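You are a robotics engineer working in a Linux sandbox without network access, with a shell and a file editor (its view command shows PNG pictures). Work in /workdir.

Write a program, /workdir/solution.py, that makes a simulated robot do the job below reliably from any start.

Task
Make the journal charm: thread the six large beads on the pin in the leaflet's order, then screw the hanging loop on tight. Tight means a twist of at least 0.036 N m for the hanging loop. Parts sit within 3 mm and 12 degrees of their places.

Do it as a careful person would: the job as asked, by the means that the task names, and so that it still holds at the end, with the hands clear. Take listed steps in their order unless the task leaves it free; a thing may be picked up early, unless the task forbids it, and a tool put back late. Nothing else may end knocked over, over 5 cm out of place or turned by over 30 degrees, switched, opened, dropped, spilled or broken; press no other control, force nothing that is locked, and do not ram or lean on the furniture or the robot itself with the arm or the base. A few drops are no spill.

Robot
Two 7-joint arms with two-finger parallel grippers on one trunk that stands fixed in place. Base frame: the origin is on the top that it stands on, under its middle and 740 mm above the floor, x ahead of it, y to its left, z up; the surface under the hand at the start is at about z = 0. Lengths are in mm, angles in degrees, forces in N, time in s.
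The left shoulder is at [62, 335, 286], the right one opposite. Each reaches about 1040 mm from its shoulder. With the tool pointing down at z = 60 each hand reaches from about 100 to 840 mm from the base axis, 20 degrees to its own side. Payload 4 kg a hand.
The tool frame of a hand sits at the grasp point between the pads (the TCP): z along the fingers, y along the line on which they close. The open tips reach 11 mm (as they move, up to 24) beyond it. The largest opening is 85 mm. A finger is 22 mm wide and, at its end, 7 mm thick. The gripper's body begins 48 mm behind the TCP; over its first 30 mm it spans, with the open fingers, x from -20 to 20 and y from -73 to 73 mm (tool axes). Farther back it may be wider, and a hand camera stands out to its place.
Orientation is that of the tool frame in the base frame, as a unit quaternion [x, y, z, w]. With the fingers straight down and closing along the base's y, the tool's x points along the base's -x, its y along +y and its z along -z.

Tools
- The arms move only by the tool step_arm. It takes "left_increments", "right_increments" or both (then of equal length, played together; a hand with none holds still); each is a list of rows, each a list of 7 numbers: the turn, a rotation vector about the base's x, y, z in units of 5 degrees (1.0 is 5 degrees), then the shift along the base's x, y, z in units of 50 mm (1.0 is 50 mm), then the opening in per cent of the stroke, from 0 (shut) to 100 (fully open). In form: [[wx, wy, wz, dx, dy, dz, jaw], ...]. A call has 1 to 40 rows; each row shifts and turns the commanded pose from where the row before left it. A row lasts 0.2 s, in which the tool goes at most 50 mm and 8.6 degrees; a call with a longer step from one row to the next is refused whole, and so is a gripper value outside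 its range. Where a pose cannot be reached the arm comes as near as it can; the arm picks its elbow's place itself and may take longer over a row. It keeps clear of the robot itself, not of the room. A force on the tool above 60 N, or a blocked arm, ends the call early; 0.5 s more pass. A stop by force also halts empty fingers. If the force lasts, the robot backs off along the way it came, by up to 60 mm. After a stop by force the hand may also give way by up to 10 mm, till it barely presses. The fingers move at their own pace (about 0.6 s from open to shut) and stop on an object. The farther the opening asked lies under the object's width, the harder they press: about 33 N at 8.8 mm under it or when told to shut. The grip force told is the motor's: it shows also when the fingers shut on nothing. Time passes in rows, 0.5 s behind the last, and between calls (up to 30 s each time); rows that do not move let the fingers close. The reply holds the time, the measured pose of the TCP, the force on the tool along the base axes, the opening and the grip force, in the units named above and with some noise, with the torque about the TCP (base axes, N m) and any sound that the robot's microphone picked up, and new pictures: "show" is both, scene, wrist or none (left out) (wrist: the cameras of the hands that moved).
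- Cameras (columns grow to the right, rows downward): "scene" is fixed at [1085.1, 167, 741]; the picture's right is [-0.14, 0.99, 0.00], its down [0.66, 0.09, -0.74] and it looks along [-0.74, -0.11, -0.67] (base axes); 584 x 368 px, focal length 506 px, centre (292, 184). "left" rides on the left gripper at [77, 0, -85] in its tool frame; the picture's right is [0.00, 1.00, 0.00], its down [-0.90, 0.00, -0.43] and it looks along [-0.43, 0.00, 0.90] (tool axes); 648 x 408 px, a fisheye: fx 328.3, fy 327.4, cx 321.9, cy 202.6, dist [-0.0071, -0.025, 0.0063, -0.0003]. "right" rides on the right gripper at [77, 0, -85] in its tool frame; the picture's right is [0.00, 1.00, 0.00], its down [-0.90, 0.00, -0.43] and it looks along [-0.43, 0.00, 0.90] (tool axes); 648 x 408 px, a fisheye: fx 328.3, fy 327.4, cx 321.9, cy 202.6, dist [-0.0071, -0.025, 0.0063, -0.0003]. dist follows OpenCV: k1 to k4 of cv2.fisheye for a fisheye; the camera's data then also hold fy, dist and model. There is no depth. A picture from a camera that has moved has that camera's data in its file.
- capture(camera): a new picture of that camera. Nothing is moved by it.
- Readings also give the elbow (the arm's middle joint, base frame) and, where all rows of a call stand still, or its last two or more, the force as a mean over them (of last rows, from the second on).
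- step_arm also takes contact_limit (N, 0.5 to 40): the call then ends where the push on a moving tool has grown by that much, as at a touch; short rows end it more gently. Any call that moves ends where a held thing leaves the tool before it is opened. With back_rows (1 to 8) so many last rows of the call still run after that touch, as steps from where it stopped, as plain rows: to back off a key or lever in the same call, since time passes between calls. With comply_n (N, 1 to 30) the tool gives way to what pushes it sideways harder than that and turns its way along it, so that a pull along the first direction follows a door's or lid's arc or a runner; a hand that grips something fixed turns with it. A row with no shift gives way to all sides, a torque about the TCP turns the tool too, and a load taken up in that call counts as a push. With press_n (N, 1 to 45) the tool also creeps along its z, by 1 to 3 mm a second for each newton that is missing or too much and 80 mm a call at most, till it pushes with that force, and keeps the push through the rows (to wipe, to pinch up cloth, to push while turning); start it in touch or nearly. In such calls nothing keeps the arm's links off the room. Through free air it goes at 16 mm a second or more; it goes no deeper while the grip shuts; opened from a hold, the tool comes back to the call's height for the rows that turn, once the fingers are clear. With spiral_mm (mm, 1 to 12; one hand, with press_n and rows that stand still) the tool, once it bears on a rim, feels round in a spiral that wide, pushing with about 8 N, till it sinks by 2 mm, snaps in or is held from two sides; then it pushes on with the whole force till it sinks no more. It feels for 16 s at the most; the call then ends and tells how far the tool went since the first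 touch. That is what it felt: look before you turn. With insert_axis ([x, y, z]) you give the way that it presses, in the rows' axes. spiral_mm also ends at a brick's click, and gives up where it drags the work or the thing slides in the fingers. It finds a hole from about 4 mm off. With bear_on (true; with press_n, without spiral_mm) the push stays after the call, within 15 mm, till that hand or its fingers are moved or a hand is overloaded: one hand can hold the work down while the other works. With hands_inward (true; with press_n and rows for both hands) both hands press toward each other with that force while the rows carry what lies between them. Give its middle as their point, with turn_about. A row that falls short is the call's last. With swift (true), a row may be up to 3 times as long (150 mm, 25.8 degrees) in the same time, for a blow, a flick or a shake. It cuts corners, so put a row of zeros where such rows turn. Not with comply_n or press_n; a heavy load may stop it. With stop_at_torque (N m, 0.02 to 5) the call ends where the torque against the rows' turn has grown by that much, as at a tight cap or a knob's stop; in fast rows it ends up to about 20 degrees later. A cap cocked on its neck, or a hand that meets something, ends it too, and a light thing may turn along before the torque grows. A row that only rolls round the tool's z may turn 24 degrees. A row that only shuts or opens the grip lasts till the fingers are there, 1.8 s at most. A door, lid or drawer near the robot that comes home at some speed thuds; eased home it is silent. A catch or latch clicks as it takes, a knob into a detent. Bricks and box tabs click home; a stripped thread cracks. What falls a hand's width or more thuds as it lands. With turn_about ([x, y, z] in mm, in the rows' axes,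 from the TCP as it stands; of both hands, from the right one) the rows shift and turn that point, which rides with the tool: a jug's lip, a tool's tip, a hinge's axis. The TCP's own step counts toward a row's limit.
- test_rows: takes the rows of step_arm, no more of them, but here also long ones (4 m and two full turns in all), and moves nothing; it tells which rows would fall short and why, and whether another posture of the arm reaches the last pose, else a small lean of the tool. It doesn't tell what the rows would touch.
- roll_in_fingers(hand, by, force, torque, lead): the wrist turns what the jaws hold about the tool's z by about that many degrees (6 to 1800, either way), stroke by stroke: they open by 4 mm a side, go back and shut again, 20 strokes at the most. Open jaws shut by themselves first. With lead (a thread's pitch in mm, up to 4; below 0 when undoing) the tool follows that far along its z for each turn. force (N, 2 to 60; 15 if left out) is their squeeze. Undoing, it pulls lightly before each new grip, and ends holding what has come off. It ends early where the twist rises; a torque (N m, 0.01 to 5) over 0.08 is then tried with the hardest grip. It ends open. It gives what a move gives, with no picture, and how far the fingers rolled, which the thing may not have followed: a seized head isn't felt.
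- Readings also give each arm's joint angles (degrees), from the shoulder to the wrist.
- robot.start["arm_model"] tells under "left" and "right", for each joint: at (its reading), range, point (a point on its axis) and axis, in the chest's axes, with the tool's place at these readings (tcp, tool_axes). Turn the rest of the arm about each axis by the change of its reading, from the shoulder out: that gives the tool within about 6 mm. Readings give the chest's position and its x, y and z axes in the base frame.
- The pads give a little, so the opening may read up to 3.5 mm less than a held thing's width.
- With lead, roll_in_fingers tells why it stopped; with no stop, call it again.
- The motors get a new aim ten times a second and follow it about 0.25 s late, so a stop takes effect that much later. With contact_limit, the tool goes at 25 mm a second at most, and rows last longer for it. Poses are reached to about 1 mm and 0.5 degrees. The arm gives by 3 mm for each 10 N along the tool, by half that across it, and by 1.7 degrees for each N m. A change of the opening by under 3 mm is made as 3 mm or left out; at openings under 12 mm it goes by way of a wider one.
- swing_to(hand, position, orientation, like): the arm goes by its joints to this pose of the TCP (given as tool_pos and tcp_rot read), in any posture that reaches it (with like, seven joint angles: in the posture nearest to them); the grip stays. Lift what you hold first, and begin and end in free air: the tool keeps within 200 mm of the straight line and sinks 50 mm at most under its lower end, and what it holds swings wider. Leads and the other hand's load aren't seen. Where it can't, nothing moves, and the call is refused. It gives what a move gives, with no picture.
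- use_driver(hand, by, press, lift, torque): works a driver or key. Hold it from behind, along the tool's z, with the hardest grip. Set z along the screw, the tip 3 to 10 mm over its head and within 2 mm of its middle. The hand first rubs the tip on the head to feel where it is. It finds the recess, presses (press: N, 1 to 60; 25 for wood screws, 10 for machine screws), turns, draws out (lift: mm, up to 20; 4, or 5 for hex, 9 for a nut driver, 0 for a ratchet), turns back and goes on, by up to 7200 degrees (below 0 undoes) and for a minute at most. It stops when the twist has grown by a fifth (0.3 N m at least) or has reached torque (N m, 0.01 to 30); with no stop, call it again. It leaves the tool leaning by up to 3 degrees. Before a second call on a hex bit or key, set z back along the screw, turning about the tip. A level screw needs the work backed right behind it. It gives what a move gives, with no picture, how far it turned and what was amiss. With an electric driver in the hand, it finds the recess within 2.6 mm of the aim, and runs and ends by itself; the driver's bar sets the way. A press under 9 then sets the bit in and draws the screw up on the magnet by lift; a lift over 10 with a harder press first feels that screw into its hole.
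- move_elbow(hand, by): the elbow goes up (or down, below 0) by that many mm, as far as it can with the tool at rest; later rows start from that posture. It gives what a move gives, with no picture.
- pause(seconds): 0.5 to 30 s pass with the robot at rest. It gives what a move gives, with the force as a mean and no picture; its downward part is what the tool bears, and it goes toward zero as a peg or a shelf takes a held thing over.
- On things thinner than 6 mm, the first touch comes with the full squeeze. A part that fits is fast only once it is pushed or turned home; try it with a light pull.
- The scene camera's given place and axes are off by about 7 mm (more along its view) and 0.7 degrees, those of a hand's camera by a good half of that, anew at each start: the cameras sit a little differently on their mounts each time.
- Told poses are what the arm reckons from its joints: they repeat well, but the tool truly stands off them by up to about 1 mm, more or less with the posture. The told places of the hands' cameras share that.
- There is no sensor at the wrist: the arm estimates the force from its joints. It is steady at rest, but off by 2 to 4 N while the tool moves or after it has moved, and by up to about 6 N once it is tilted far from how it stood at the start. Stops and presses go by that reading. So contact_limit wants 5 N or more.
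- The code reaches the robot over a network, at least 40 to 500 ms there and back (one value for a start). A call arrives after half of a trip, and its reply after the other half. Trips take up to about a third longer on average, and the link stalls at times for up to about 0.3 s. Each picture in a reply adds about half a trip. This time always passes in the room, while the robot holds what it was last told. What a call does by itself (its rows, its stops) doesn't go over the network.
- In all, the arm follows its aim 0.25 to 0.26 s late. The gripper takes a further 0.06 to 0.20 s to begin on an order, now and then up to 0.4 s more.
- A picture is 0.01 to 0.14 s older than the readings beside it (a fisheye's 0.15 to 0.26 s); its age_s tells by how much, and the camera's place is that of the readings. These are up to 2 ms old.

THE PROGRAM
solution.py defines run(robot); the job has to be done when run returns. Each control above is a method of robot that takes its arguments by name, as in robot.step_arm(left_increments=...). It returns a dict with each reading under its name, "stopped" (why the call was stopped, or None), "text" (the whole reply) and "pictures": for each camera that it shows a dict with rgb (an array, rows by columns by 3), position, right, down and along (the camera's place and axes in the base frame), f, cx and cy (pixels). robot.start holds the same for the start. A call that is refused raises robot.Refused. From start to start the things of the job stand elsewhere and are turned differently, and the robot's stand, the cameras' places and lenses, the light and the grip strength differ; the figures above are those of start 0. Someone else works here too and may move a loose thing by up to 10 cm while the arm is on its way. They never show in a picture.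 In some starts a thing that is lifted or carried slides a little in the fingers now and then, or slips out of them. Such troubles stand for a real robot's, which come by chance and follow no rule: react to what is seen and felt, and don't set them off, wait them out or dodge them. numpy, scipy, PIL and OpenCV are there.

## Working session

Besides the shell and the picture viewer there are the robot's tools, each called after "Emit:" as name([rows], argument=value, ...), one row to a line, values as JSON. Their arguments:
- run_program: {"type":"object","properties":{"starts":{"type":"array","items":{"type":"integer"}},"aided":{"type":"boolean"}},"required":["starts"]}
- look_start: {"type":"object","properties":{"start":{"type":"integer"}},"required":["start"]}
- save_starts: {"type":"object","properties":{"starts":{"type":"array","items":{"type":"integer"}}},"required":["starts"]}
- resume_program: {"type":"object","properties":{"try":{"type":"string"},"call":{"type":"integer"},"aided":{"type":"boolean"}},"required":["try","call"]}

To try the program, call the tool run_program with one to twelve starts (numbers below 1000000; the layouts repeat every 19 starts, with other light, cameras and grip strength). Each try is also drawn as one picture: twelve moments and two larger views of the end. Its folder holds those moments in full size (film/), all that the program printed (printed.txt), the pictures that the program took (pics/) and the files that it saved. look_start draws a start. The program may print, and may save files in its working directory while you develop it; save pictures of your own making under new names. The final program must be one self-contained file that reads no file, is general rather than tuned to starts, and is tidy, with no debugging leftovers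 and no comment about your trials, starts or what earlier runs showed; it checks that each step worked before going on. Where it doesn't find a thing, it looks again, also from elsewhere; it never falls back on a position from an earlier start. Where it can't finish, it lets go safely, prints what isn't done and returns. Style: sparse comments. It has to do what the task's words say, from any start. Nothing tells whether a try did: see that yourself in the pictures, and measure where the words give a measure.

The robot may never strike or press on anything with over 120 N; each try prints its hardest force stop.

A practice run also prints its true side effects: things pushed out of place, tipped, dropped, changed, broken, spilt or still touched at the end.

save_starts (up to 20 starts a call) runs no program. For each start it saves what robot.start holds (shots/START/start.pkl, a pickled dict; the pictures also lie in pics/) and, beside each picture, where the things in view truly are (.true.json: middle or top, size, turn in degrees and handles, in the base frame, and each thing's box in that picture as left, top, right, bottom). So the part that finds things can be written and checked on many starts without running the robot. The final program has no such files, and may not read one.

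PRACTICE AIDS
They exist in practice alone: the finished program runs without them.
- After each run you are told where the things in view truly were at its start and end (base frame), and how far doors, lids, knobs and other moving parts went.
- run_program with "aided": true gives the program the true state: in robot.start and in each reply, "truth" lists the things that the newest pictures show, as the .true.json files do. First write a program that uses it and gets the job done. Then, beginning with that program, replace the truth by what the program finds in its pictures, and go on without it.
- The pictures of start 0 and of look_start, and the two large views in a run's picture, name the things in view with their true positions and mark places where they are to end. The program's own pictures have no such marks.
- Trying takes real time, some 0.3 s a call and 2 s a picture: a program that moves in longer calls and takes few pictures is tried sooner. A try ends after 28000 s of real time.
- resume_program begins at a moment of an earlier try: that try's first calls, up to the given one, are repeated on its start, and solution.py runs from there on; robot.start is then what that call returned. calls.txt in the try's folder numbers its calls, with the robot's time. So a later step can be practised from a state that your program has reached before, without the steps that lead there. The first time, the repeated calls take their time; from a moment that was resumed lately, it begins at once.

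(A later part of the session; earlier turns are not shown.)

Emit:
run_program(starts=[1,2,3,4,5,6,7,8,9], aided=true)

```text
start 1: the program ran to its end; ended at 685 s after 219 calls; force stops 0; side effects: none; picture: runs/011_start1/film.png
truly, at the start (base frame, mm): large black bead middle [724.0, 95.0, 11.0], turned -85.0 degrees; large teal bead middle [285.0, 125.0, 13.0], turned 97.0 degrees; large cream bead middle [483.0, -95.0, 8.0], turned -49.0 degrees; large red bead middle [492.0, -47.0, 8.0], turned 105.0 degrees; large blue bead middle [547.0, 177.0, 6.0], turned 148.0 degrees; large yellow bead middle [632.0, 10.0, 12.0], turned 70.0 degrees; hanging loop middle [639.0, -55.0, 11.0], turned 155.0 degrees; charm pin middle [500.0, 45.0, 67.0], turned 180.0 degrees; leaflet middle [609.0, -303.0, 133.0], turned 177.0 degrees; cork coaster middle [332.0, 108.0, 3.0], turned 164.0 degrees; small teal bead middle [359.0, 74.0, 11.0], turned 164.0 degrees; small red bead middle [654.0, 47.0, 11.0], turned -174.0 degrees; cork coaster middle [697.0, 21.0, 3.0], turned -174.0 degrees
truly, at the end (base frame, mm): large black bead middle [500.0, 45.0, 46.0], turned -94.0 degrees; large teal bead middle [500.0, 45.0, 57.0], turned 64.0 degrees; large cream bead middle [500.0, 45.0, 72.0], turned -34.0 degrees; large red bead middle [500.0, 45.0, 88.0], turned 107.0 degrees; large blue bead middle [500.0, 45.0, 101.0], turned 136.0 degrees; large yellow bead middle [500.0, 45.0, 113.0], turned 69.0 degrees; hanging loop middle [500.0, 45.0, 130.0], turned 122.0 degrees
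4 42.6  0.  68.6 -0.  68.8 79.6] [39.7 42.6 -1.3 68.7  1.  68.5 79.2] 16.8
  near [-0.1 -0.  -0.2] [500.0, 44.0, 136.0] 0
  in 0 0 18.00000000000003 [0.4, 0.2, 0.7]
  lowered 68.0 [-0.9, 1.0, 0.7]
  done [500.0, 45.0, 57.0] 0
cream [483. -95.   8.] [0. 0. 1.] cost 0.4 right [ 0.   0.  17.4] 0.0 219.1
  at [-0.1 -0.2 -0.1]
  width 18.4 20.2
  above [-0.1 -0.2  0.5] [40.4 42.6  0.  68.5 -0.  68.8 94.6] [38.9 42.7 -2.7 68.6  2.  68.8 93.3] 18.4
  near [ 0.1 -0.1  0. ] [500.0, 45.0, 137.0] 0
  in 0 0 20.399999999999977 [0.0, 0.2, 0.3]
  lowered 58.0 [-1.6, -0.6, -0.4]
  done [500.0, 45.0, 72.0] 0
red [492. -47.   8.] [0. 0. 1.] cost 0.4 right [ 0.   0.  17.5] 0.0 270.1
  at [0.2 0.4 0.5]
  width 14.8 20.6
  above [-0.1 -0.1 -0. ] [40.5 42.6  0.  68.5 -0.  68.8 79.5] [40.  42.5 -0.6 68.7  0.4 68.6 79.4] 14.8
  near [ 0.  -0.2  0.1] [500.0, 45.0, 136.0] 0
  in 0 0 19.400000000000063 [-0.7, 1.2, -0.4]
  lowered 43.0 [0.5, 1.2, -0.8]
  done [500.0, 45.0, 87.0] 0
blue [547. 177.   6.] [0. 0. 1.] cost 0.4 left [ 0.   0.  19.5] 0.0 325.0
  at [ 0.2 -0.2  0. ]
  width 12.8 20.6
  above [-0.1 -0.1  0.2] [33.  35.7  0.  81.9  0.  62.4 87. ] [33.5 35.7  1.  81.8 -0.4 62.5 87.3] 12.8
  near [ 0.2 -0.2  0. ] [500.0, 45.0, 135.0] 0
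  in 0 0 16.399999999999835 [4.8, 0.4, -0.7]
  lowered 28.0 [2.1, 0.1, 0.1]
  done [500.0, 45.0, 101.0] 0
yellow [632.  10.  12.] [0. 0. 1.] cost 0.3 left [ 0.   0.  19.5] 0.0 374.0
  at [-0.1  0.3  0.2]
  width 14.4 17.2
  above [ 0.   0.1 -0.2] [32.9 35.7  0.  81.9  0.  62.4 42.1] [32.  35.7 -1.4 82.   1.  62.3 41.6] 14.4
  near [ 0.   0.3 -0.4] [500.0, 45.0, 135.0] 0
  in 0 0 16.200000000000017 [2.6, -1.5, -0.3]
  lowered 16.0 [2.5, -1.6, -0.2]
  done [500.0, 45.0, 113.0] 0
hanging [639.  -55.    5.5] [0. 0. 1.] cost 7.7 right [ 6.   0.  21.5] 0.0 427.9
  at [0.5 0.3 0.2]
  width 11.6 25.2
  above [-0.6  0.1  0.4] [40.1 41.9  0.  69.6 -0.  68.5 34.9] [39.4 42.  -1.4 69.4  1.2 68.8 34. ] 11.6
  near [-0.2 -0.2 -0.2] [500.0, 45.0, 141.0] 0
  in 0 0 4.000000000000028 [0.6, 1.1, -0.8]
  done [500.0, 45.0, 133.0] 0
910.0 None [500.   44.9 147.7] [500.0, 45.0, 132.0]
900.0 None [500.2  45.2 145.8] [500.0, 45.0, 131.0]
  STOP 662.5 the twist at the wrist rose to the torque asked for
373.0 the twist at the wrist rose to the torque asked for [499.9  44.7 145. ] [500.0, 45.0, 130.0]
  STOP 673.8 the twist at the wrist rose to the torque asked for
2.0 the twist at the wrist rose to the torque asked for [500.1  44.7 144.9] [500.0, 45.0, 130.0]
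time 684.9

start 2: the program ran to its end; ended at 621 s after 227 calls; force stops 0; side effects: none; picture: runs/011_start2/film.png
truly, at the start (base frame, mm): large black bead middle [279.0, -89.0, 5.0], turned -106.0 degrees; large teal bead middle [271.0, 71.0, 13.0], turned -123.0 degrees; large cream bead middle [569.0, 123.0, 8.0], turned 126.0 degrees; large red bead middle [552.0, -56.0, 8.0], turned 161.0 degrees; large blue bead middle [516.0, 160.0, 6.0], turned -127.0 degrees; large yellow bead middle [521.0, -17.0, 6.0], turned -177.0 degrees; hanging loop middle [586.0, 182.0, 6.0], turned 124.0 degrees; charm pin middle [500.0, 45.0, 67.0], turned 180.0 degrees; leaflet middle [575.0, -314.0, 133.0], turned 168.0 degrees; small teal bead middle [366.0, 69.0, 11.0], turned -164.0 degrees; small red bead middle [629.0, 16.0, 11.0], turned 168.0 degrees; cork coaster middle [326.0, 83.0, 3.0], turned -164.0 degrees; cork coaster middle [662.0, -21.0, 3.0], turned 168.0 degrees
truly, at the end (base frame, mm): large black bead middle [500.0, 45.0, 46.0], turned -79.0 degrees; large teal bead middle [500.0, 45.0, 57.0], turned -136.0 degrees; large cream bead middle [500.0, 45.0, 72.0], turned 113.0 degrees; large red bead middle [500.0, 45.0, 88.0], turned 176.0 degrees; large blue bead middle [500.0, 45.0, 101.0], turned -139.0 degrees; large yellow bead middle [500.0, 45.0, 113.0], turned -173.0 degrees; hanging loop middle [500.0, 45.0, 130.0], turned -28.0 degrees
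68.9 109.3] 16.8
  near [ 0.  -0.  -0.4] [500.0, 45.0, 136.0] 1
  in 0 0 17.999999999999886 [-0.2, 2.6, 0.4]
  lowered 68.0 [1.6, 1.2, 0.5]
  done [500.0, 45.0, 57.0] 0
cream [569. 123.   8.] [0. 0. 1.] cost 0.4 left [ 0.   0.  17.4] 0.0 189.6
  at [-0.1 -0.1  0.3]
  width 18.5 19.6
  above [-0.1  0.  -0.1] [32.9 35.7  0.  81.8  0.  62.4 87.1] [33.5 35.8  1.3 81.7 -1.  62.7 88. ] 18.5
  near [ 0.2  0.  -0.1] [500.0, 45.0, 137.0] 2
  in 0 0 20.70000000000013 [-1.2, -1.4, -0.5]
  lowered 58.0 [-1.4, 0.0, 1.6]
  done [500.0, 45.0, 72.0] 0
red [552. -56.   8.] [ 0.  0. -1.] cost 0.4 right [ 0.   0.  17.5] 0.0 232.5
  at [-0.1  0.   0.3]
  width 14.3 23.0
  above [-0.1  0.3  0. ] [40.4 42.6  0.  68.5 -0.  68.8 79.6] [39.8 42.5 -1.1 68.9  0.9 68.4 79. ] 14.3
  near [-0.3 -0.5  0. ] [500.0, 45.0, 136.0] 180
  in 0 0 18.69999999999999 [0.2, 2.2, -1.3]
  lowered 43.0 [-0.5, 1.7, -0.9]
  done [500.0, 45.0, 87.0] 180
blue [516. 160.   6.] [0. 0. 1.] cost 0.4 left [ 0.   0.  19.5] 0.0 274.4
  at [-0.1 -0.1  0.1]
  width 12.9 22.5
  above [ 0.2 -0.2 -0. ] [ 33.   35.7   0.   81.9   0.   62.4 102. ] [ 31.3  35.9  -2.4  81.7   1.4  62.6 101.2] 12.9
  near [-0.6  0.5 -0. ] [499.0, 45.0, 136.0] 0
  in 0 0 16.000000000000114 [-1.1, -0.6, 0.9]
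  lowered 28.0 [-0.9, -0.9, 2.1]
  done [500.0, 45.0, 101.0] 0
yellow [521. -17.   6.] [0. 0. 1.] cost 0.4 right [ 0.   0.  19.5] 0.0 317.6
  at [ 0.1 -0.1 -0.3]
  width 14.8 23.1
  above [ 0.1 -0.  -0.4] [ 40.4  42.7   0.   68.5  -0.   68.8 109.6] [ 39.1  42.8  -2.5  68.5   1.9  68.8 108.3] 14.8
  near [-0.2  0.2  0.5] [500.0, 45.0, 135.0] 1
  in 0 0 15.799999999999955 [2.4, 1.7, -0.2]
  lowered 16.0 [2.4, 1.7, -0.2]
  done [500.0, 45.0, 113.0] 0
hanging [581.4 178.9   6. ] [0.8 0.6 0. ] cost 6.7 left [-6.   0.  19.5] 90.0 359.4
  at [0.1 0.2 0.2]
  width 12.0 23.5
  above [-0.5 -0.  -0. ] [ -5.3  63.6   0.  120.1  80.3 -90.6   3.7] [ -7.3  63.7  -2.4 120.1  81.  -88.5   4. ] 12.0
  near [-0.7  0.2  0.2] [499.0, 46.0, 141.0] 0
  in 0 0 3.6381959476658494 [-0.3, -0.6, 0.6]
  done [500.0, 45.0, 133.0] 0
920.0 None [499.6  44.8 148. ] [500.0, 45.0, 132.0]
900.0 None [499.7  44.9 147.3] [500.0, 45.0, 131.0]
  STOP 604.8 the twist at the wrist rose to the torque asked for
373.0 the twist at the wrist rose to the torque asked for [499.9  44.7 147.1] [500.0, 45.0, 130.0]
  STOP 616.0 the twist at the wrist rose to the torque asked for
2.0 the twist at the wrist rose to the torque asked for [499.7  44.5 147.1] [500.0, 45.0, 130.0]
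time 621.0

start 3: the program ran to its end; ended at 640 s after 229 calls; force stops 0; side effects: none; picture: runs/011_start3/film.png
truly, at the start (base frame, mm): large black bead middle [443.0, 162.0, 8.0], turned 93.0 degrees; large teal bead middle [547.0, -75.0, 7.0], turned -160.0 degrees; large cream bead middle [531.0, 137.0, 8.0], turned -151.0 degrees; large red bead middle [798.0, 116.0, 8.0], turned -50.0 degrees; large blue bead middle [487.0, 189.0, 6.0], turned 19.0 degrees; large yellow bead middle [458.0, -82.0, 6.0], turned 173.0 degrees; hanging loop middle [419.0, -17.0, 6.0], turned -70.0 degrees; leaflet middle [434.0, -227.0, 133.0], turned -180.0 degrees; charm pin middle [500.0, 45.0, 67.0], turned 180.0 degrees; small teal bead middle [373.0, 110.0, 11.0], turned 160.0 degrees; small red bead middle [625.0, 75.0, 11.0], turned 180.0 degrees; cork coaster middle [348.0, 145.0, 3.0], turned 160.0 degrees; cork coaster middle [665.0, 45.0, 3.0], turned 180.0 degrees
truly, at the end (base frame, mm): large black bead middle [500.0, 45.0, 46.0], turned -19.0 degrees; large teal bead middle [500.0, 45.0, 57.0], turned -142.0 degrees; large cream bead middle [500.0, 45.0, 72.0], turned -159.0 degrees; large red bead middle [500.0, 45.0, 88.0], turned 161.0 degrees; large blue bead middle [500.0, 45.0, 101.0], turned 6.0 degrees; large yellow bead middle [500.0, 45.0, 113.0], turned -175.0 degrees; hanging loop middle [500.0, 45.0, 130.0], turned -33.0 degrees
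.5  1.2 68.8 64. ] 16.8
  near [-0.3 -0.3  0. ] [499.0, 45.0, 136.0] 3
  in 0 0 18.099999999999994 [0.5, -1.4, -0.3]
  lowered 68.0 [2.5, 2.0, -1.3]
  done [500.0, 45.0, 57.0] 0
cream [531. 137.   8.] [0. 0. 1.] cost 0.4 left [ 0.   0.  17.4] 0.0 217.1
  at [-0.3  0.4  0.3]
  width 18.9 19.4
  above [ 0.1  0.  -0.1] [ 32.9  35.7   0.   81.8   0.   62.4 102.1] [ 31.6  35.9  -2.2  81.6   1.6  62.7 100.8] 18.9
  near [ 0.  -0.1 -0.4] [500.0, 45.0, 137.0] 1
  in 0 0 20.199999999999847 [0.3, 0.4, 1.8]
  lowered 58.0 [-0.4, -1.5, 0.8]
  done [500.0, 45.0, 72.0] 0
red [798. 116.   8.] [0. 0. 1.] cost 6.8 left [-5.4  0.  18.7] 15.0 258.9
  at [-0.1  0.1 -0.1]
  width 14.4 19.5
  above [-0.  -0.  -0.3] [ 27.1  43.5   0.   68.6 -10.2  79.3 140.8] [ 25.8  43.6  -2.3  68.5  -8.5  79.1 139.9] 14.4
  near [-0.3 -0.3  0.3] [499.0, 45.0, 136.0] 0
  in 0 0 18.99999999999997 [-1.1, -1.6, 1.3]
  lowered 43.0 [0.5, 0.1, 0.7]
  done [500.0, 45.0, 87.0] 0
blue [487. 189.   6.] [0. 0. 1.] cost 0.5 left [ 0.   0.  19.5] 0.0 303.0
  at [ 0.1 -0.1 -0.2]
  width 12.8 18.5
  above [0.3 0.5 0. ] [ 32.9  35.7   0.   81.9   0.   62.4 102.1] [ 31.2  35.7  -2.7  81.9   2.   62.3 100.7] 12.8
  near [-0.2  0.2  0.2] [500.0, 45.0, 135.0] 0
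  in 0 0 16.0 [0.4, -0.3, 0.5]
  lowered 28.0 [-1.0, -1.6, 1.8]
  done [500.0, 45.0, 101.0] 0
yellow [458. -82.   6.] [0. 0. 1.] cost 2.4 right [ 0.   0.  19.5] 0.0 342.5
  at [-0.1  0.   0.2]
  width 14.4 18.7
  above [ 0.4 -0.2 -0.1] [40.4 42.6  0.  68.5 -0.  68.9 64.6] [39.  42.6 -2.5 68.7  1.8 68.6 63.3] 14.4
  near [-0.  -0.2 -0. ] [500.0, 45.0, 135.0] 0
  in 0 0 16.300000000000068 [0.1, -2.0, -1.3]
  lowered 16.0 [0.2, -2.0, -1.3]
  done [500.0, 45.0, 113.0] 0
hanging [424.2 -15.1   6. ] [-0.9 -0.3  0. ] cost 6.3 left [-6.   0.  19.5] 90.0 384.6
  at [0.1 0.1 0.1]
  width 12.0 16.2
  above [ 0.1 -0.1  0.4] [ -5.3  63.7   0.  120.1  80.3 -90.6   3.7] [ -7.3  63.7  -2.5 120.1  81.  -88.4   4.3] 12.0
  near [ 0.6 -0.2 -0.1] [500.0, 45.0, 139.0] 0
  in 0 0 3.2100790626469404 [5.2, -1.6, 8.8]
  done [500.0, 45.0, 133.0] 0
920.0 None [500.3  44.6 147.2] [500.0, 45.0, 132.0]
900.0 None [499.7  45.  146.3] [500.0, 45.0, 131.0]
  STOP 624.0 the twist at the wrist rose to the torque asked for
373.0 the twist at the wrist rose to the torque asked for [499.9  44.8 145. ] [500.0, 45.0, 130.0]
  STOP 634.7 the twist at the wrist rose to the torque asked for
2.0 the twist at the wrist rose to the torque asked for [499.9  44.9 145. ] [500.0, 45.0, 130.0]
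time 639.9

start 4: the program ran to its end; ended at 663 s after 222 calls; force stops 0; side effects: none; picture: runs/011_start4/film.png
truly, at the start (base frame, mm): large black bead middle [478.0, -99.0, 5.0], turned 7.0 degrees; large teal bead middle [519.0, -47.0, 7.0], turned 84.0 degrees; large cream bead middle [265.0, -109.0, 8.0], turned -129.0 degrees; large red bead middle [489.0, 194.0, 8.0], turned -119.0 degrees; large blue bead middle [522.0, 154.0, 6.0], turned 26.0 degrees; large yellow bead middle [576.0, 4.0, 6.0], turned -166.0 degrees; hanging loop middle [711.0, 105.0, 12.0], turned -137.0 degrees; charm pin middle [500.0, 45.0, 67.0], turned 180.0 degrees; small teal bead middle [370.0, 20.0, 11.0], turned 180.0 degrees; cork coaster middle [335.0, 45.0, 3.0], turned 180.0 degrees; small red bead middle [617.0, 141.0, 11.0], turned -174.0 degrees; cork coaster middle [660.0, 115.0, 3.0], turned -174.0 degrees; leaflet middle [505.0, -331.0, 133.0], turned 175.0 degrees
truly, at the end (base frame, mm): large black bead middle [500.0, 45.0, 46.0], turned 23.0 degrees; large teal bead middle [500.0, 45.0, 57.0], turned 93.0 degrees; large cream bead middle [500.0, 45.0, 72.0], turned -101.0 degrees; large red bead middle [500.0, 45.0, 88.0], turned -134.0 degrees; large blue bead middle [500.0, 45.0, 101.0], turned 12.0 degrees; large yellow bead middle [500.0, 45.0, 113.0], turned -168.0 degrees; hanging loop middle [500.0, 45.0, 130.0], turned -38.0 degrees
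.9
  near [-0.1  0.3  0.2] [500.0, 45.0, 136.0] 1
  in 0 0 17.600000000000023 [-1.4, -0.4, 2.3]
  lowered 68.0 [-1.4, -1.4, 1.4]
  done [500.0, 45.0, 57.0] 0
cream [ 265. -109.    8.] [0. 0. 1.] cost 0.4 left [ 0.   0.  17.4] 0.0 207.3
  at [-0.2  0.   0.5]
  width 18.4 18.4
  above [ 0.5 -0.1  0.3] [ 33.   35.7   0.   81.8   0.   62.5 102. ] [ 32.3  35.9  -0.9  81.4   0.7  62.9 101.7] 18.4
  near [ 0.1 -0.4  0.3] [500.0, 45.0, 137.0] 0
  in 0 0 20.10000000000008 [-0.2, -0.7, 2.9]
  lowered 58.0 [-0.6, -0.3, 3.4]
  done [500.0, 45.0, 72.0] 0
red [489. 194.   8.] [0. 0. 1.] cost 0.5 left [ 0.   0.  17.5] 0.0 253.6
  at [ 0.   0.2 -0.6]
  width 14.8 17.8
  above [ 0.   0.3 -0.3] [ 32.9  35.7   0.   81.9   0.   62.4 102.1] [ 31.4  35.9  -2.3  81.7   1.6  62.5 100.9] 14.8
  near [-0.2  0.   0.2] [500.0, 45.0, 137.0] 0
  in 0 0 18.79999999999987 [-0.6, -0.7, 0.7]
  lowered 43.0 [0.4, -0.9, 1.2]
  done [500.0, 45.0, 87.0] 0
blue [522. 154.   6.] [0. 0. 1.] cost 0.4 left [ 0.   0.  19.5] 0.0 298.7
  at [-0.3  0.   0.2]
  width 13.0 18.2
  above [-0.2 -0.3 -0.1] [ 32.9  35.7   0.   81.9   0.   62.4 102.1] [ 31.4  35.8  -2.3  81.9   1.4  62.3 100.9] 13.0
  near [ 0.  -0.2  0.3] [500.0, 45.0, 135.0] 0
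  in 0 0 16.400000000000063 [0.6, -1.0, 2.2]
  lowered 28.0 [1.0, -0.8, 2.4]
  done [500.0, 45.0, 101.0] 0
yellow [576.   4.   6.] [0. 0. 1.] cost 0.3 left [ 0.   0.  19.5] 0.0 343.6
  at [ 0.4  0.2 -0.3]
  width 14.4 18.4
  above [-0.   0.3  0.4] [32.9 35.7  0.  81.9  0.  62.4 57.1] [32.7 35.7 -0.2 81.8  0.2 62.6 57.3] 14.4
  near [-0.2  0.2  0.3] [500.0, 45.0, 135.0] 0
  in 0 0 15.89999999999992 [-0.8, 0.5, 2.6]
  lowered 16.0 [-0.8, 0.6, 2.5]
  done [500.0, 45.0, 113.0] 0
hanging [714.8 101.   12. ] [-0.7  0.7  0. ] cost 8.3 left [-6.   0.  19.5] 90.0 388.7
  at [ 0.2 -0.4 -0.4]
  width 11.9 18.6
  above [-0.1  0.3  0.1] [ -5.2  63.7   0.  120.1  80.2 -90.6   3.7] [ -7.4  63.9  -2.6 120.   81.  -88.4   4.4] 11.9
  near [-0.  -0.1  0.1] [500.0, 45.0, 140.0] 0
  in 0 0 2.9681998360064483 [-2.3, -4.9, 6.4]
  done [500.0, 45.0, 133.0] 0
920.0 None [500.4  44.7 148. ] [500.0, 45.0, 132.0]
900.0 None [500.1  45.  146.4] [500.0, 45.0, 131.0]
  STOP 645.7 the twist at the wrist rose to the torque asked for
374.0 the twist at the wrist rose to the torque asked for [499.9  45.4 146.4] [500.0, 45.0, 130.0]
  STOP 657.2 the twist at the wrist rose to the torque asked for
2.0 the twist at the wrist rose to the torque asked for [500.   45.3 146.4] [500.0, 45.0, 130.0]
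time 662.7

start 5: the program ran to its end; ended at 661 s after 259 calls; force stops 0; side effects: none; picture: runs/011_start5/film.png
truly, at the start (base frame, mm): large black bead middle [188.0, -124.0, 11.0], turned 148.0 degrees; large teal bead middle [58.0, 150.0, 7.0], turned 30.0 degrees; large cream bead middle [305.0, -217.0, 8.0], turned 65.0 degrees; large red bead middle [366.0, 196.0, 8.0], turned 105.0 degrees; large blue bead middle [414.0, -84.0, 6.0], turned -63.0 degrees; large yellow bead middle [4.0, 211.0, 6.0], turned -125.0 degrees; hanging loop middle [346.0, 294.0, 6.0], turned 110.0 degrees; glue stick middle [600.0, -430.0, 49.0], turned -90.0 degrees; leaflet middle [593.0, -14.0, 133.0], turned -84.0 degrees; charm pin middle [205.0, 100.0, 67.0], turned -90.0 degrees; small red bead middle [175.0, 225.0, 11.0], turned -90.0 degrees; cork coaster middle [205.0, 265.0, 3.0], turned -90.0 degrees; small teal bead middle [178.0, -40.0, 11.0], turned -88.0 degrees
truly, at the end (base frame, mm): large black bead middle [205.0, 100.0, 46.0], turned 160.0 degrees; large teal bead middle [205.0, 100.0, 57.0], turned 14.0 degrees; large cream bead middle [205.0, 100.0, 72.0], turned 82.0 degrees; large red bead middle [205.0, 100.0, 88.0], turned 122.0 degrees; large blue bead middle [205.0, 100.0, 101.0], turned -77.0 degrees; large yellow bead middle [205.0, 100.0, 113.0], turned -163.0 degrees; hanging loop middle [205.0, 100.0, 130.0], turned 172.0 degrees
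0.5 -0.6] [299.0, -306.0, 8.0] 0
  in 0 0 20.699999999999875 [-1.1, 1.3, 0.5]
  lowered 58.0 [-0.7, 1.6, 1.4]
  done [299.0, -306.0, 8.0] 0
cream [ 299. -306.    8.] [0. 0. 1.] cost 0.6 left [ 0.   0.  17.4] 0.0 217.1
  at [-0.2 -0.5  0.6]
  width 18.8 17.9
  above [-0.1 -0.2  0. ] [ 57.8   6.7   0.  128.1   0.   45.2  62.2] [ 54.9   6.9  -3.  127.8   0.6  45.6  61.7] 18.8
  near [-0.1  0.4  0.3] [205.0, 100.0, 138.0] 1
  in 0 0 19.299999999999926 [-1.1, -0.1, 0.7]
  lowered 58.0 [-1.4, 2.0, 1.8]
  done [205.0, 100.0, 72.0] 0
red [366. 196.   8.] [0. 0. 1.] cost 0.3 right [ 0.   0.  17.5] 0.0 265.5
  at [0.  0.  0.1]
  width 14.9 18.0
  above [ 0.1 -0.4  0.1] [71.4 27.5  0.  96.8 -0.  55.6 63.6] [70.3 27.6 -1.3 96.7  0.7 55.9 62.9] 14.9
  near [-0.3 -0.2 -0.3] [205.0, 100.0, 136.0] 0
  in 0 0 19.10000000000008 [1.1, -0.6, -0.8]
  lowered 43.0 [0.2, -0.7, -0.1]
  done [205.0, 100.0, 87.0] 0
blue [414. -84.   6.] [0. 0. 1.] cost 0.4 left [ 0.   0.  19.5] 0.0 308.0
  at [-0.1 -0.2  0.6]
  width 12.9 17.7
  above [-0.  -0.6  0.2] [ 57.8   6.6   0.  128.1   0.   45.2  92.2] [ 58.2   6.7   0.5 128.    0.1  45.4  92.4] 12.9
  near [-0.3  0.3  0.4] [205.0, 100.0, 136.0] 0
  in 0 0 15.500000000000057 [-1.7, 1.0, -0.3]
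  lowered 28.0 [-1.2, 0.2, 0.2]
  done [205.0, 100.0, 101.0] 0
yellow [  4. 211.   6.] [0. 0. 1.] cost 13.1 right [-7.1  0.  20.4] 15.0 350.9
  at [ 0.3 -0.1  0. ]
  width 14.5 18.7
  above [ 0.2 -0.6  0.4] [ 70.6  19.5   0.  112.2  -2.1  33.4   6. ] [ 71.6  19.3   1.6 112.4  -3.   33.3   7.2] 14.5
  near [-0.1 -0.3 -0.4] [205.0, 100.0, 135.0] 0
  in 0 0 15.800000000000068 [1.6, -0.7, -0.6]
  lowered 16.0 [1.5, -0.6, -0.4]
  done [205.0, 100.0, 113.0] 0
hanging [340.8 292.1   6. ] [0.9 0.3 0. ] cost 8.1 right [-6.   0.  19.5] 90.0 393.2
  at [-0.1 -0.2 -0.2]
  width 11.9 17.1
  above [-0.4 -0.4  0.1] [ 25.2  63.9   0.  122.7  94.8 -89.4   6.6] [ 22.2  63.9  -3.5 122.8  95.7 -86.    6.4] 11.9
  near [-0.6 -0.3  0.2] [205.0, 100.0, 141.0] 0
  in 0 0 3.7758770483144417 [0.9, -2.0, -1.1]
  done [205.0, 100.0, 133.0] 0
920.0 None [205.1 100.3 148.5] [205.0, 100.0, 132.0]
900.0 None [205.1 100.  147. ] [205.0, 100.0, 131.0]
  STOP 640.4 the twist at the wrist rose to the torque asked for
373.0 the twist at the wrist rose to the torque asked for [205.   99.7 147.3] [205.0, 100.0, 130.0]
  STOP 651.6 the twist at the wrist rose to the torque asked for
2.0 the twist at the wrist rose to the torque asked for [205.   99.8 147.3] [205.0, 100.0, 130.0]
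time 661.2

start 6: the program ran to its end; ended at 627 s after 220 calls; force stops 0; side effects: none; picture: runs/011_start6/film.png
truly, at the start (base frame, mm): large black bead middle [178.0, -280.0, 11.0], turned 43.0 degrees; large teal bead middle [269.0, -140.0, 7.0], turned 140.0 degrees; large cream bead middle [411.0, -162.0, 8.0], turned 44.0 degrees; large red bead middle [149.0, -28.0, 8.0], turned -118.0 degrees; large blue bead middle [331.0, -32.0, 6.0], turned -116.0 degrees; large yellow bead middle [378.0, 49.0, 6.0], turned 78.0 degrees; hanging loop middle [325.0, -86.0, 6.0], turned 142.0 degrees; leaflet middle [631.0, 72.0, 133.0], turned -94.0 degrees; glue stick middle [650.0, -580.0, 49.0], turned -90.0 degrees; small teal bead middle [295.0, -239.0, 11.0], turned -114.0 degrees; charm pin middle [255.0, -50.0, 67.0], turned -90.0 degrees; cork coaster middle [258.0, -260.0, 3.0], turned -114.0 degrees; cork coaster middle [255.0, 115.0, 3.0], turned -90.0 degrees; small red bead middle [225.0, 75.0, 11.0], turned -90.0 degrees
truly, at the end (base frame, mm): large black bead middle [255.0, -50.0, 46.0], turned 55.0 degrees; large teal bead middle [255.0, -50.0, 57.0], turned 139.0 degrees; large cream bead middle [255.0, -50.0, 72.0], turned 46.0 degrees; large red bead middle [255.0, -50.0, 88.0], turned -102.0 degrees; large blue bead middle [255.0, -50.0, 101.0], turned -121.0 degrees; large yellow bead middle [255.0, -50.0, 113.0], turned 75.0 degrees; hanging loop middle [255.0, -50.0, 130.0], turned -146.0 degrees
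 -0.5] [255.0, -49.0, 136.0] 1
  in 0 0 18.499999999999943 [-0.1, -0.1, 1.5]
  lowered 68.0 [-2.8, 0.0, 0.6]
  done [255.0, -50.0, 57.0] 0
cream [ 411. -162.    8.] [0. 0. 1.] cost 0.4 left [ 0.   0.  17.4] 0.0 185.6
  at [-0.5  0.1 -0.1]
  width 18.3 19.0
  above [ 0.1 -0.2  0.2] [ 62.9  24.5   0.  102.    0.   53.5  57.1] [ 62.3  24.5  -0.4 102.    0.1  53.5  57.4] 18.3
  near [ 0.1 -0.1 -0.1] [255.0, -50.0, 137.0] 1
  in 0 0 19.799999999999983 [-2.7, 0.1, 0.5]
  lowered 58.0 [-0.7, 1.3, 0.6]
  done [255.0, -50.0, 72.0] 0
red [149. -28.   8.] [0. 0. 1.] cost 7.4 left [ 0.   0.  17.5] 0.0 227.1
  at [ 0.3 -0.4 -0.4]
  width 14.7 18.3
  above [0.4 0.1 0.1] [ 62.8  24.6   0.  102.    0.   53.4 -47.8] [ 62.   24.6  -0.6 102.    0.2  53.3 -47.7] 14.7
  near [-0.5 -0.2  0.1] [255.0, -50.0, 136.0] 0
  in 0 0 18.899999999999977 [-0.7, 0.0, 2.4]
  lowered 43.0 [-1.3, 1.7, 3.4]
  done [255.0, -50.0, 87.0] 0
blue [331. -32.   6.] [0. 0. 1.] cost 0.5 left [ 0.   0.  19.5] 0.0 279.9
  at [0.  0.  0.4]
  width 12.9 18.9
  above [-0.3  0.1  0.2] [ 62.8  24.5   0.  102.    0.   53.6  87.2] [ 61.7  24.5  -1.2 101.8   0.5  53.8  87. ] 12.9
  near [0.4 0.1 0.2] [255.0, -50.0, 135.0] 0
  in 0 0 16.0 [0.4, -1.1, 1.8]
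  lowered 28.0 [0.8, -1.8, 2.8]
  done [255.0, -50.0, 101.0] 0
yellow [378.  49.   6.] [0. 0. 1.] cost 0.4 right [ 0.   0.  19.5] 0.0 321.8
  at [ 0.2 -0.2  0.1]
  width 14.7 19.5
  above [-0.  -0.2  0.1] [ 55.1  14.9   0.  117.2  -0.   47.9  94.9] [ 54.4  14.8  -0.8 117.2   0.5  48.   94.6] 14.7
  near [-0.1 -0.4 -0.2] [255.0, -50.0, 135.0] 0
  in 0 0 16.09999999999988 [-1.7, 0.3, -0.9]
  lowered 16.0 [-1.7, 0.3, -0.8]
  done [255.0, -50.0, 113.0] 0
hanging [321.6 -90.3   6. ] [0.6 0.8 0. ] cost 20.9 right [ 7.5  0.  20.8] 60.00000000000001 360.4
  at [-0.1  0.1  0.2]
  width 12.0 20.0
  above [-0.4  0.1 -0.2] [ 30.   53.6   0.   81.7 -26.1  99.9 159.1] [ 28.4  53.7  -2.7  81.7 -24.7  99.2 157.7] 12.0
  near [-0.5  0.3  0.3] [255.0, -50.0, 140.0] 0
  in 0 0 3.0771594728135483 [-1.8, -0.5, 1.5]
  done [255.0, -50.0, 133.0] 0
930.0 None [255.5 -50.1 147.3] [255.0, -50.0, 132.0]
900.0 None [254.8 -50.2 145.6] [255.0, -50.0, 131.0]
  STOP 606.1 the twist at the wrist rose to the torque asked for
373.0 the twist at the wrist rose to the torque asked for [254.9 -50.2 144.7] [255.0, -50.0, 130.0]
  STOP 617.1 the twist at the wrist rose to the torque asked for
2.0 the twist at the wrist rose to the torque asked for [255.  -50.2 144.6] [255.0, -50.0, 130.0]
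time 627.2

start 7: the program ran to its end; ended at 632 s after 227 calls; force stops 0; side effects: none; picture: runs/011_start7/film.png
truly, at the start (base frame, mm): large black bead middle [389.0, 207.0, 5.0], turned -31.0 degrees; large teal bead middle [445.0, -72.0, 7.0], turned -139.0 degrees; large cream bead middle [266.0, -85.0, 8.0], turned -137.0 degrees; large red bead middle [461.0, 144.0, 8.0], turned -88.0 degrees; large blue bead middle [564.0, -117.0, 6.0], turned 1.0 degrees; large yellow bead middle [565.0, 186.0, 6.0], turned 15.0 degrees; hanging loop middle [521.0, -135.0, 6.0], turned 102.0 degrees; charm pin middle [500.0, 45.0, 67.0], turned 180.0 degrees; small teal bead middle [370.0, 20.0, 11.0], turned -180.0 degrees; leaflet middle [460.0, -298.0, 133.0], turned -171.0 degrees; cork coaster middle [335.0, 45.0, 3.0], turned -180.0 degrees; small red bead middle [625.0, 75.0, 11.0], turned 180.0 degrees; cork coaster middle [665.0, 45.0, 3.0], turned -180.0 degrees
truly, at the end (base frame, mm): large black bead middle [500.0, 46.0, 46.0], turned -40.0 degrees; large teal bead middle [500.0, 46.0, 57.0], turned -123.0 degrees; large cream bead middle [499.0, 46.0, 72.0], turned -106.0 degrees; large red bead middle [500.0, 46.0, 87.0], turned -88.0 degrees; large blue bead middle [499.0, 46.0, 101.0], turned 17.0 degrees; large yellow bead middle [499.0, 47.0, 113.0], turned 1.0 degrees; hanging loop middle [500.0, 47.0, 130.0], turned 42.0 degrees
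.   0.   0.3] [32.9 35.7  0.  81.8  0.  62.5 72.1] [33.6 35.5  1.3 82.1 -0.8 62.2 73.1] 16.8
  near [-0.   0.   0.1] [500.0, 45.0, 136.0] 0
  in 0 0 18.19999999999999 [0.3, -0.9, 1.5]
  lowered 68.0 [1.4, -0.2, 1.8]
  done [500.0, 45.0, 57.0] 0
cream [266. -85.   8.] [0. 0. 1.] cost 0.5 left [ 0.   0.  17.4] 0.0 190.8
  at [0.2 0.1 0.2]
  width 18.4 18.2
  above [-0.2 -0.2 -0.2] [ 32.9  35.7   0.   81.9   0.   62.4 102.1] [ 31.6  35.7  -2.2  82.    1.5  62.2 101. ] 18.4
  near [-0.2  0.2  0.2] [500.0, 45.0, 137.0] 0
  in 0 0 19.599999999999852 [0.6, -0.8, 1.4]
  lowered 58.0 [0.4, -0.6, 2.0]
  done [500.0, 45.0, 72.0] 0
red [461. 144.   8.] [0. 0. 1.] cost 0.5 left [ 0.   0.  17.5] 0.0 232.0
  at [ 0.  -0.1  0.2]
  width 14.4 17.4
  above [ 0.1 -0.   0.1] [32.9 35.7  0.  81.9  0.  62.4 87.1] [33.1 35.6  0.6 82.  -0.5 62.2 87.8] 14.4
  near [-0.6  0.1 -0.3] [500.0, 45.0, 136.0] 0
  in 0 0 18.80000000000004 [-1.2, -0.4, 1.5]
  lowered 43.0 [-1.3, 0.1, 1.9]
  done [500.0, 45.0, 87.0] 0
blue [ 564. -117.    6.] [0. 0. 1.] cost 0.4 right [ 0.   0.  19.5] 0.0 277.4
  at [ 0.1 -0.1 -0.2]
  width 12.8 18.3
  above [ 0.1  0.  -0.1] [40.4 42.6  0.  68.6 -0.  68.8 79.6] [39.4 42.7 -1.6 68.4  1.  68.9 78.8] 12.8
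  near [-0.3 -0.2  0.1] [499.0, 44.0, 135.0] 0
  in 0 0 16.099999999999937 [1.1, 0.5, 2.5]
  lowered 28.0 [1.5, 0.1, 2.0]
  done [500.0, 45.0, 101.0] 0
yellow [565. 186.   6.] [0. 0. 1.] cost 0.4 left [ 0.   0.  19.5] 0.0 321.5
  at [ 0.4 -0.3  0. ]
  width 14.7 17.8
  above [-0.2 -0.2 -0.1] [33.  35.7  0.  81.9  0.  62.4 87. ] [33.5 35.5  1.1 82.3 -0.7 61.9 87.4] 14.7
  near [ 0.2  0.4 -0.4] [500.0, 45.0, 135.0] 0
  in 0 0 16.200000000000102 [0.2, -1.1, 0.8]
  lowered 16.0 [0.2, -1.0, 0.9]
  done [500.0, 45.0, 113.0] 0
hanging [ 515.6 -136.1    6. ] [1.  0.2 0. ] cost 12.9 right [-6.   0.  19.5] 90.0 365.2
  at [ 0.  -0.   0.1]
  width 12.0 17.5
  above [0.  0.3 0.3] [ 75.1  65.6   0.   97.2 -90.1 -90.   17.2] [ 75.9  65.7   1.3  97.2 -90.6 -89.1  17.2] 12.0
  near [-0.2 -0.1 -0.7] [499.0, 46.0, 140.0] 1
  in 0 0 3.509864969448671 [2.3, -3.5, 5.6]
  done [500.0, 45.0, 133.0] 0
910.0 None [501.1  43.8 149.4] [500.0, 45.0, 132.0]
900.0 None [501.1  44.7 150.2] [500.0, 45.0, 131.0]
  STOP 593.2 the grip shut on nothing
180.0 the grip shut on nothing [501.4  45.2 155.4] [500.0, 45.0, 130.0]
  STOP 615.7 the twist at the wrist rose to the torque asked for
158.0 the twist at the wrist rose to the torque asked for [499.9  45.8 155.7] [500.0, 47.0, 130.0]
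time 631.6

start 8: the program ran to its end; ended at 424 s after 198 calls; force stops 0; side effects: charm loop is still touched; picture: runs/011_start8/film.png
truly, at the start (base frame, mm): large black bead middle [324.0, -182.0, 11.0], turned -94.0 degrees; large teal bead middle [389.0, -18.0, 7.0], turned 80.0 degrees; large cream bead middle [391.0, -90.0, 8.0], turned -104.0 degrees; large red bead middle [265.0, 219.0, 14.0], turned 65.0 degrees; large blue bead middle [163.0, 16.0, 6.0], turned -18.0 degrees; large yellow bead middle [232.0, -81.0, 12.0], turned -93.0 degrees; hanging loop middle [120.0, 50.0, 6.0], turned 121.0 degrees; leaflet middle [541.0, 115.0, 133.0], turned -90.0 degrees; charm pin middle [255.0, 0.0, 67.0], turned -90.0 degrees; small red bead middle [271.0, 120.0, 11.0], turned -82.0 degrees; cork coaster middle [296.0, 163.0, 3.0], turned -82.0 degrees; small teal bead middle [288.0, -113.0, 11.0], turned -88.0 degrees; cork coaster middle [264.0, -149.0, 3.0], turned -88.0 degrees; glue stick middle [650.0, -530.0, 49.0], turned -90.0 degrees
truly, at the end (base frame, mm): large black bead middle [255.0, 0.0, 46.0], turned -100.0 degrees; large teal bead middle [255.0, 0.0, 57.0], turned 65.0 degrees; large cream bead middle [255.0, 0.0, 72.0], turned -102.0 degrees; large red bead middle [255.0, 0.0, 87.0], turned 49.0 degrees; large blue bead middle [255.0, 0.0, 101.0], turned -22.0 degrees; large yellow bead middle [255.0, 0.0, 113.0], turned -76.0 degrees; hanging loop middle [547.0, 161.0, 262.0], turned 122.0 degrees; leaflet middle [541.0, 115.0, 133.0], turned -90.0 degrees; cork coaster middle [296.0, 163.0, 3.0], turned -82.0 degrees; small red bead middle [271.0, 120.0, 11.0], turned -82.0 degrees;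 charm pin middle [255.0, 0.0, 67.0], turned -90.0 degrees; small teal bead middle [288.0, -113.0, 11.0], turned -88.0 degrees
324. -182.   11.] [0. 0. 1.] cost 0.4 left [ 0.   0.  20.5] 0.0 86.8
  at [ 0.1 -0.1 -0.1]
  width 16.1 17.7
  above [-0.   0.3  0.1] [ 59.4  19.6   0.  110.    0.   50.3  75.6] [ 58.9  19.6  -0.4 110.    0.2  50.4  75.6] 16.1
  near [-0.2  0.1  0.1] [255.0, 0.0, 133.0] 0
  in 0 0 13.099999999999966 [-0.7, 0.3, 2.1]
  lowered 67.0 [-0.3, 2.3, 1.1]
  done [255.0, 0.0, 46.0] 0
teal [389. -18.   7.] [0. 0. 1.] cost 0.8 left [ 0.   0.  18.4] 0.0 132.6
  at [-0.2  0.1 -0.1]
  width 16.5 19.3
  above [-0.   0.  -0.3] [ 59.4  19.6   0.  110.    0.   50.4 135.6] [ 59.4  19.6   0.1 110.1   0.1  50.4 135.8] 16.5
  near [-0.4  0.1 -0.2] [255.0, 0.0, 136.0] 0
  in 0 0 17.899999999999977 [0.1, 0.4, 0.7]
  lowered 68.0 [-0.2, -0.6, 1.8]
  done [255.0, 0.0, 57.0] 0
cream [391. -90.   8.] [0. 0. 1.] cost 1.2 left [ 0.   0.  17.4] 0.0 180.8
  at [-0.1 -0.3  0.1]
  width 18.5 19.1
  above [-0. -0.  0.] [ 59.4  19.6   0.  110.    0.   50.4 120.6] [ 57.3  19.6  -2.6 110.    1.1  50.3 119.6] 18.5
  near [-0.3 -0.1 -0.1] [255.0, 0.0, 137.0] 1
  in 0 0 19.999999999999943 [-0.5, 0.7, 2.0]
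  lowered 58.0 [-0.6, 0.8, 0.5]
  done [255.0, 0.0, 72.0] 0
red [265. 219.  14.] [0. 0. 1.] cost 0.5 right [ 0.   0.  17.5] 0.0 234.6
  at [0.  0.1 0.1]
  width 14.3 18.3
  above [0.2 0.3 0.3] [ 59.4  19.6   0.  110.   -0.   50.3  90.6] [ 58.4  19.6  -0.9 110.1   0.3  50.2  90.4] 14.3
  near [-0.3  0.1  0. ] [255.0, -1.0, 136.0] 0
  in 0 0 19.299999999999926 [-0.3, 0.9, 0.7]
  lowered 43.0 [0.5, 1.8, 0.9]
  done [255.0, 0.0, 87.0] 0
blue [163.  16.   6.] [0. 0. 1.] cost 4.9 right [ 0.   0.  19.5] 0.0 280.6
  at [-0.1 -0.8  0.2]
  width 12.8 17.4
  above [-0.3 -0.3  0.3] [ 59.5  19.5   0.  110.   -0.   50.4 -44.5] [ 60.2  19.3   1.  110.3  -0.3  50.2 -43.7] 12.8
  near [-0.2  0.   0.2] [255.0, 0.0, 135.0] 0
  in 0 0 15.700000000000074 [1.3, -0.2, -0.8]
  lowered 28.0 [1.2, 0.8, 0.2]
  done [255.0, 0.0, 101.0] 0
yellow [232. -81.  12.] [0. 0. 1.] cost 0.5 left [ 0.   0.  19.5] 0.0 342.0
  at [ 0.2  0.2 -0.2]
  width 14.7 19.7
  above [-0.  -0.3  0.1] [ 59.4  19.6   0.  110.    0.   50.4  90.6] [ 58.5  19.6  -1.  110.    0.5  50.4  90.2] 14.7
  near [-0.2  0.3  0. ] [255.0, 0.0, 135.0] 0
  in 0 0 16.19999999999996 [-0.7, 0.9, 0.9]
  lowered 16.0 [-0.6, 0.9, 0.9]
  done [255.0, 0.0, 113.0] 0
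hanging [115.3  47.2   6. ] [0.9 0.5 0. ] cost 27.5 right [ 7.5  0.  20.8] 60.00000000000001 390.6
  at [ 0.4 -0.1 -0.2]
  width 12.1 20.8
TROUBLE it found no way there; nothing moved
hanging no grip
time 423.4

start 9: the program ran to its end; ended at 756 s after 251 calls; force stops 0; side effects: none; picture: runs/011_start9/film.png
truly, at the start (base frame, mm): large black bead middle [524.0, -41.0, 5.0], turned -48.0 degrees; large teal bead middle [567.0, -9.0, 7.0], turned 96.0 degrees; large cream bead middle [432.0, -15.0, 8.0], turned 94.0 degrees; large red bead middle [691.0, 125.0, 14.0], turned -40.0 degrees; large blue bead middle [328.0, 223.0, 6.0], turned 171.0 degrees; large yellow bead middle [509.0, 119.0, 6.0], turned -179.0 degrees; hanging loop middle [299.0, 24.0, 12.0], turned 43.0 degrees; small teal bead middle [350.0, -25.0, 11.0], turned -153.0 degrees; cork coaster middle [307.0, -19.0, 3.0], turned -153.0 degrees; leaflet middle [514.0, -270.0, 133.0], turned 174.0 degrees; charm pin middle [500.0, 45.0, 67.0], turned 180.0 degrees; small red bead middle [649.0, 177.0, 11.0], turned 170.0 degrees; cork coaster middle [683.0, 141.0, 3.0], turned 170.0 degrees
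truly, at the end (base frame, mm): large black bead middle [500.0, 45.0, 46.0], turned -49.0 degrees; large teal bead middle [500.0, 45.0, 57.0], turned 109.0 degrees; large cream bead middle [500.0, 45.0, 72.0], turned 111.0 degrees; large red bead middle [500.0, 45.0, 88.0], turned -57.0 degrees; large blue bead middle [500.0, 45.0, 101.0], turned 140.0 degrees; large yellow bead middle [500.0, 45.0, 113.0], turned 170.0 degrees; hanging loop middle [500.0, 45.0, 130.0], turned -27.0 degrees
 [40.2 42.5 -0.1 68.7  0.  68.7 79.8] 16.8
  near [ 0.2 -0.7  0.1] [500.0, 44.0, 136.0] 1
  in 0 0 18.40000000000012 [1.1, 0.6, 1.9]
  lowered 68.0 [1.9, 2.5, 1.8]
  done [500.0, 45.0, 57.0] 0
cream [432. -15.   8.] [0. 0. 1.] cost 0.4 left [ 0.   0.  17.4] 0.0 268.4
  at [ 0.2 -0.2  0.3]
  width 18.4 15.9
  above [-0.4  0.3  0.2] [32.9 35.7  0.  81.8  0.  62.4 87.1] [34.3 35.5  2.5 82.1 -1.6 62.3 88.6] 18.4
  near [-0.4  0.3 -0. ] [500.0, 45.0, 137.0] 1
  in 0 0 20.20000000000013 [-1.3, 0.2, 1.3]
  lowered 58.0 [-1.2, 0.0, 0.7]
  done [500.0, 45.0, 72.0] 0
red [691. 125.  14.] [0. 0. 1.] cost 0.3 left [ 0.   0.  17.5] 0.0 320.0
  at [0.2 0.  0. ]
  width 14.8 16.3
  above [ 0.3 -0.1 -0.1] [32.9 35.8  0.  81.9  0.  62.3 42.1] [32.7 35.9 -0.1 81.7  0.  62.5 42.2] 14.8
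  near [-0.1 -0.1 -0.2] [500.0, 45.0, 136.0] 0
  in 0 0 18.899999999999977 [-0.8, -0.9, 0.6]
  lowered 43.0 [-2.1, -0.3, 0.0]
  done [500.0, 45.0, 87.0] 0
blue [328. 223.   6.] [0. 0. 1.] cost 0.4 right [ 0.   0.  19.5] 0.0 374.9
  at [-0.2  0.1 -0.3]
  width 12.8 16.0
  above [-0.1  0.1  0.2] [40.5 42.7  0.  68.5 -0.  68.8 64.5] [39.5 42.6 -1.7 68.7  1.4 68.6 63.9] 12.8
  near [0.1 0.4 0.1] [500.0, 45.0, 135.0] 1
  in 0 0 16.099999999999852 [0.3, 1.3, 0.1]
  lowered 28.0 [1.3, 0.6, 1.2]
  done [500.0, 45.0, 101.0] 0
yellow [509. 119.   6.] [0. 0. 1.] cost 0.4 left [ 0.   0.  19.5] 0.0 428.8
  at [ 0.   0.1 -0.2]
  width 14.8 16.5
  above [-0.2  0.1  0. ] [ 32.9  35.7   0.   81.9   0.   62.4 102.1] [ 31.4  35.9  -2.2  81.7   1.4  62.6 100.9] 14.8
  near [-0.  -0.4  0.1] [500.0, 45.0, 135.0] 0
  in 0 0 15.699999999999989 [-1.6, -0.4, -0.3]
  lowered 16.0 [-1.6, -0.3, -0.2]
  done [500.0, 45.0, 113.0] 0
hanging [295.2  28.   12. ] [ 0.7 -0.7  0. ] cost 6.6 left [-6.   0.  19.5] 90.0 477.1
  at [ 0.3 -0.   0.2]
  width 12.0 16.2
  above [-0.2 -0.  -0.2] [ -5.3  63.6   0.  120.2  80.3 -90.6   3.7] [ -7.4  63.5  -2.5 119.9  81.4 -88.1   3.7] 12.0
  near [-0.  -0.  -0.1] [500.0, 45.0, 141.0] 0
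  in 0 0 4.101740496685096 [-1.4, 2.5, 0.6]
  done [500.0, 45.0, 133.0] 0
920.0 None [499.9  45.  147.9] [500.0, 45.0, 132.0]
900.0 None [499.8  45.2 147.2] [500.0, 45.0, 131.0]
  STOP 738.0 the twist at the wrist rose to the torque asked for
373.0 the twist at the wrist rose to the torque asked for [499.9  44.9 146.8] [500.0, 45.0, 130.0]
  STOP 749.8 the twist at the wrist rose to the torque asked for
2.0 the twist at the wrist rose to the torque asked for [500.   45.1 146.5] [500.0, 45.0, 130.0]
time 755.9
```

```bash
cd /workdir; for s in 1 2 3 4 5 6 7 8 9; do echo "== $s"; grep -n -E "STOP|MOVED|TROUBLE|flip|no grip" runs/011_start$s/printed.txt | grep -v twist | cut -c1-170; grep "near" runs/011_start$s/printed.txt | awk '{printf "%s ", $NF}'; echo; done; head -24 runs/011_start9/printed.txt; head -9 runs/011_start3/printed.txt; sed -n 17,27p runs/011_start5/printed.txt
```

```text
== 1
1 0 0 0 0 0 0 
== 2
0 1 2 180 0 1 0 
== 3
1 3 1 0 0 0 0 
== 4
0 1 0 0 0 0 0 
== 5
0 1 0 1 0 0 0 0 
== 6
0 1 1 0 0 0 0 
== 7
58:  STOP 593.2 the grip shut on nothing
0 0 0 0 0 0 1 
== 8
52:TROUBLE it found no way there; nothing moved
53:hanging no grip
0 0 1 0 0 0 
== 9
0 0 1 1 0 1 0 0 
black [524. -41.   5.] [0. 0. 1.] cost 0.4 right [ 0.   0.  20.5] 0.0 112.5
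  at [-0.3  0.4  0.3]
  width 10.4 0.1
  above [0.3 0.  0.1] [40.5 42.6  0.  68.6 -0.  68.8 94.5] [39.6 42.7 -1.3 68.6  0.9 68.7 93.8] 10.4
  near [-0.1 -0.5 -0.2] [472.0, -50.0, 5.0] 0
  in 0 0 12.900000000000205 [1.2, 1.2, 2.5]
  lowered 69.0 [-0.4, 1.4, -0.2]
  done [472.0, -50.0, 5.0] 0
black [472. -50.   5.] [0. 0. 1.] cost 0.4 right [ 0.   0.  20.5] 0.0 162.3
  at [ 0.   0.1 -0.4]
  width 15.6 17.9
  above [-0.1 -0.1  0. ] [40.4 42.7  0.  68.6 -0.  68.7 79.6] [39.7 42.7 -1.2 68.6  0.8 68.7 79.3] 15.6
  near [-0.1  0.2  0.3] [499.0, 45.0, 133.0] 0
  in 0 0 13.099999999999852 [0.8, 1.7, 1.4]
  lowered 67.0 [-0.4, 0.2, 2.1]
  done [500.0, 45.0, 46.0] 0
teal [567.  -9.   7.] [0. 0. 1.] cost 0.3 right [ 0.   0.  18.4] 0.0 212.0
  at [-0.5  0.1  0.2]
  width 16.8 17.0
  above [ 0.3 -0.1  0.2] [40.5 42.6  0.  68.5 -0.  68.9 79.5] [40.2 42.5 -0.1 68.7  0.  68.7 79.8] 16.8
  near [ 0.2 -0.7  0.1] [500.0, 44.0, 136.0] 1
  in 0 0 18.40000000000012 [1.1, 0.6, 1.9]
  lowered 68.0 [1.9, 2.5, 1.8]
  done [500.0, 45.0, 57.0] 0
black [443. 162.   8.] [1.  0.1 0. ] cost 8.4 left [-6.   0.  17.5] 90.0 105.4
  at [0.1 0.3 0. ]
  width 15.7 17.1
  above [-0.4 -0.  -0. ] [ -4.9  63.9   0.  120.   80.  -90.7   3.8] [ -7.5  63.9  -3.1 119.8  81.1 -87.6   4. ] 15.7
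  near [-0.1 -0.2 -0.2] [500.0, 46.0, 133.0] 1
  in 0 0 12.52827533137301 [2.5, -0.2, 6.7]
  lowered 71.0 [4.1, -0.8, 5.2]
  done [500.0, 45.0, 46.0] 0
teal [547. -75.   7.] [0. 0. 1.] cost 0.6 right [ 0.   0.  18.4] 0.0 173.3
cream [ 305. -217.    8.] [0. 0. 1.] cost 0.4 left [ 0.   0.  17.4] 0.0 175.0
  at [ 0.1 -0.2  0.1]
  width 13.9 0.1
  above [-0.  -0.5 -0.2] [ 57.8   6.7   0.  128.2   0.   45.1  62.2] [ 55.8   6.7  -2.1 128.2   0.5  44.9  62. ] 13.9
  near [-0.1  0.5 -0.6] [299.0, -306.0, 8.0] 0
  in 0 0 20.699999999999875 [-1.1, 1.3, 0.5]
  lowered 58.0 [-0.7, 1.6, 1.4]
  done [299.0, -306.0, 8.0] 0
cream [ 299. -306.    8.] [0. 0. 1.] cost 0.6 left [ 0.   0.  17.4] 0.0 217.1
  at [-0.2 -0.5  0.6]
  width 18.8 17.9
```

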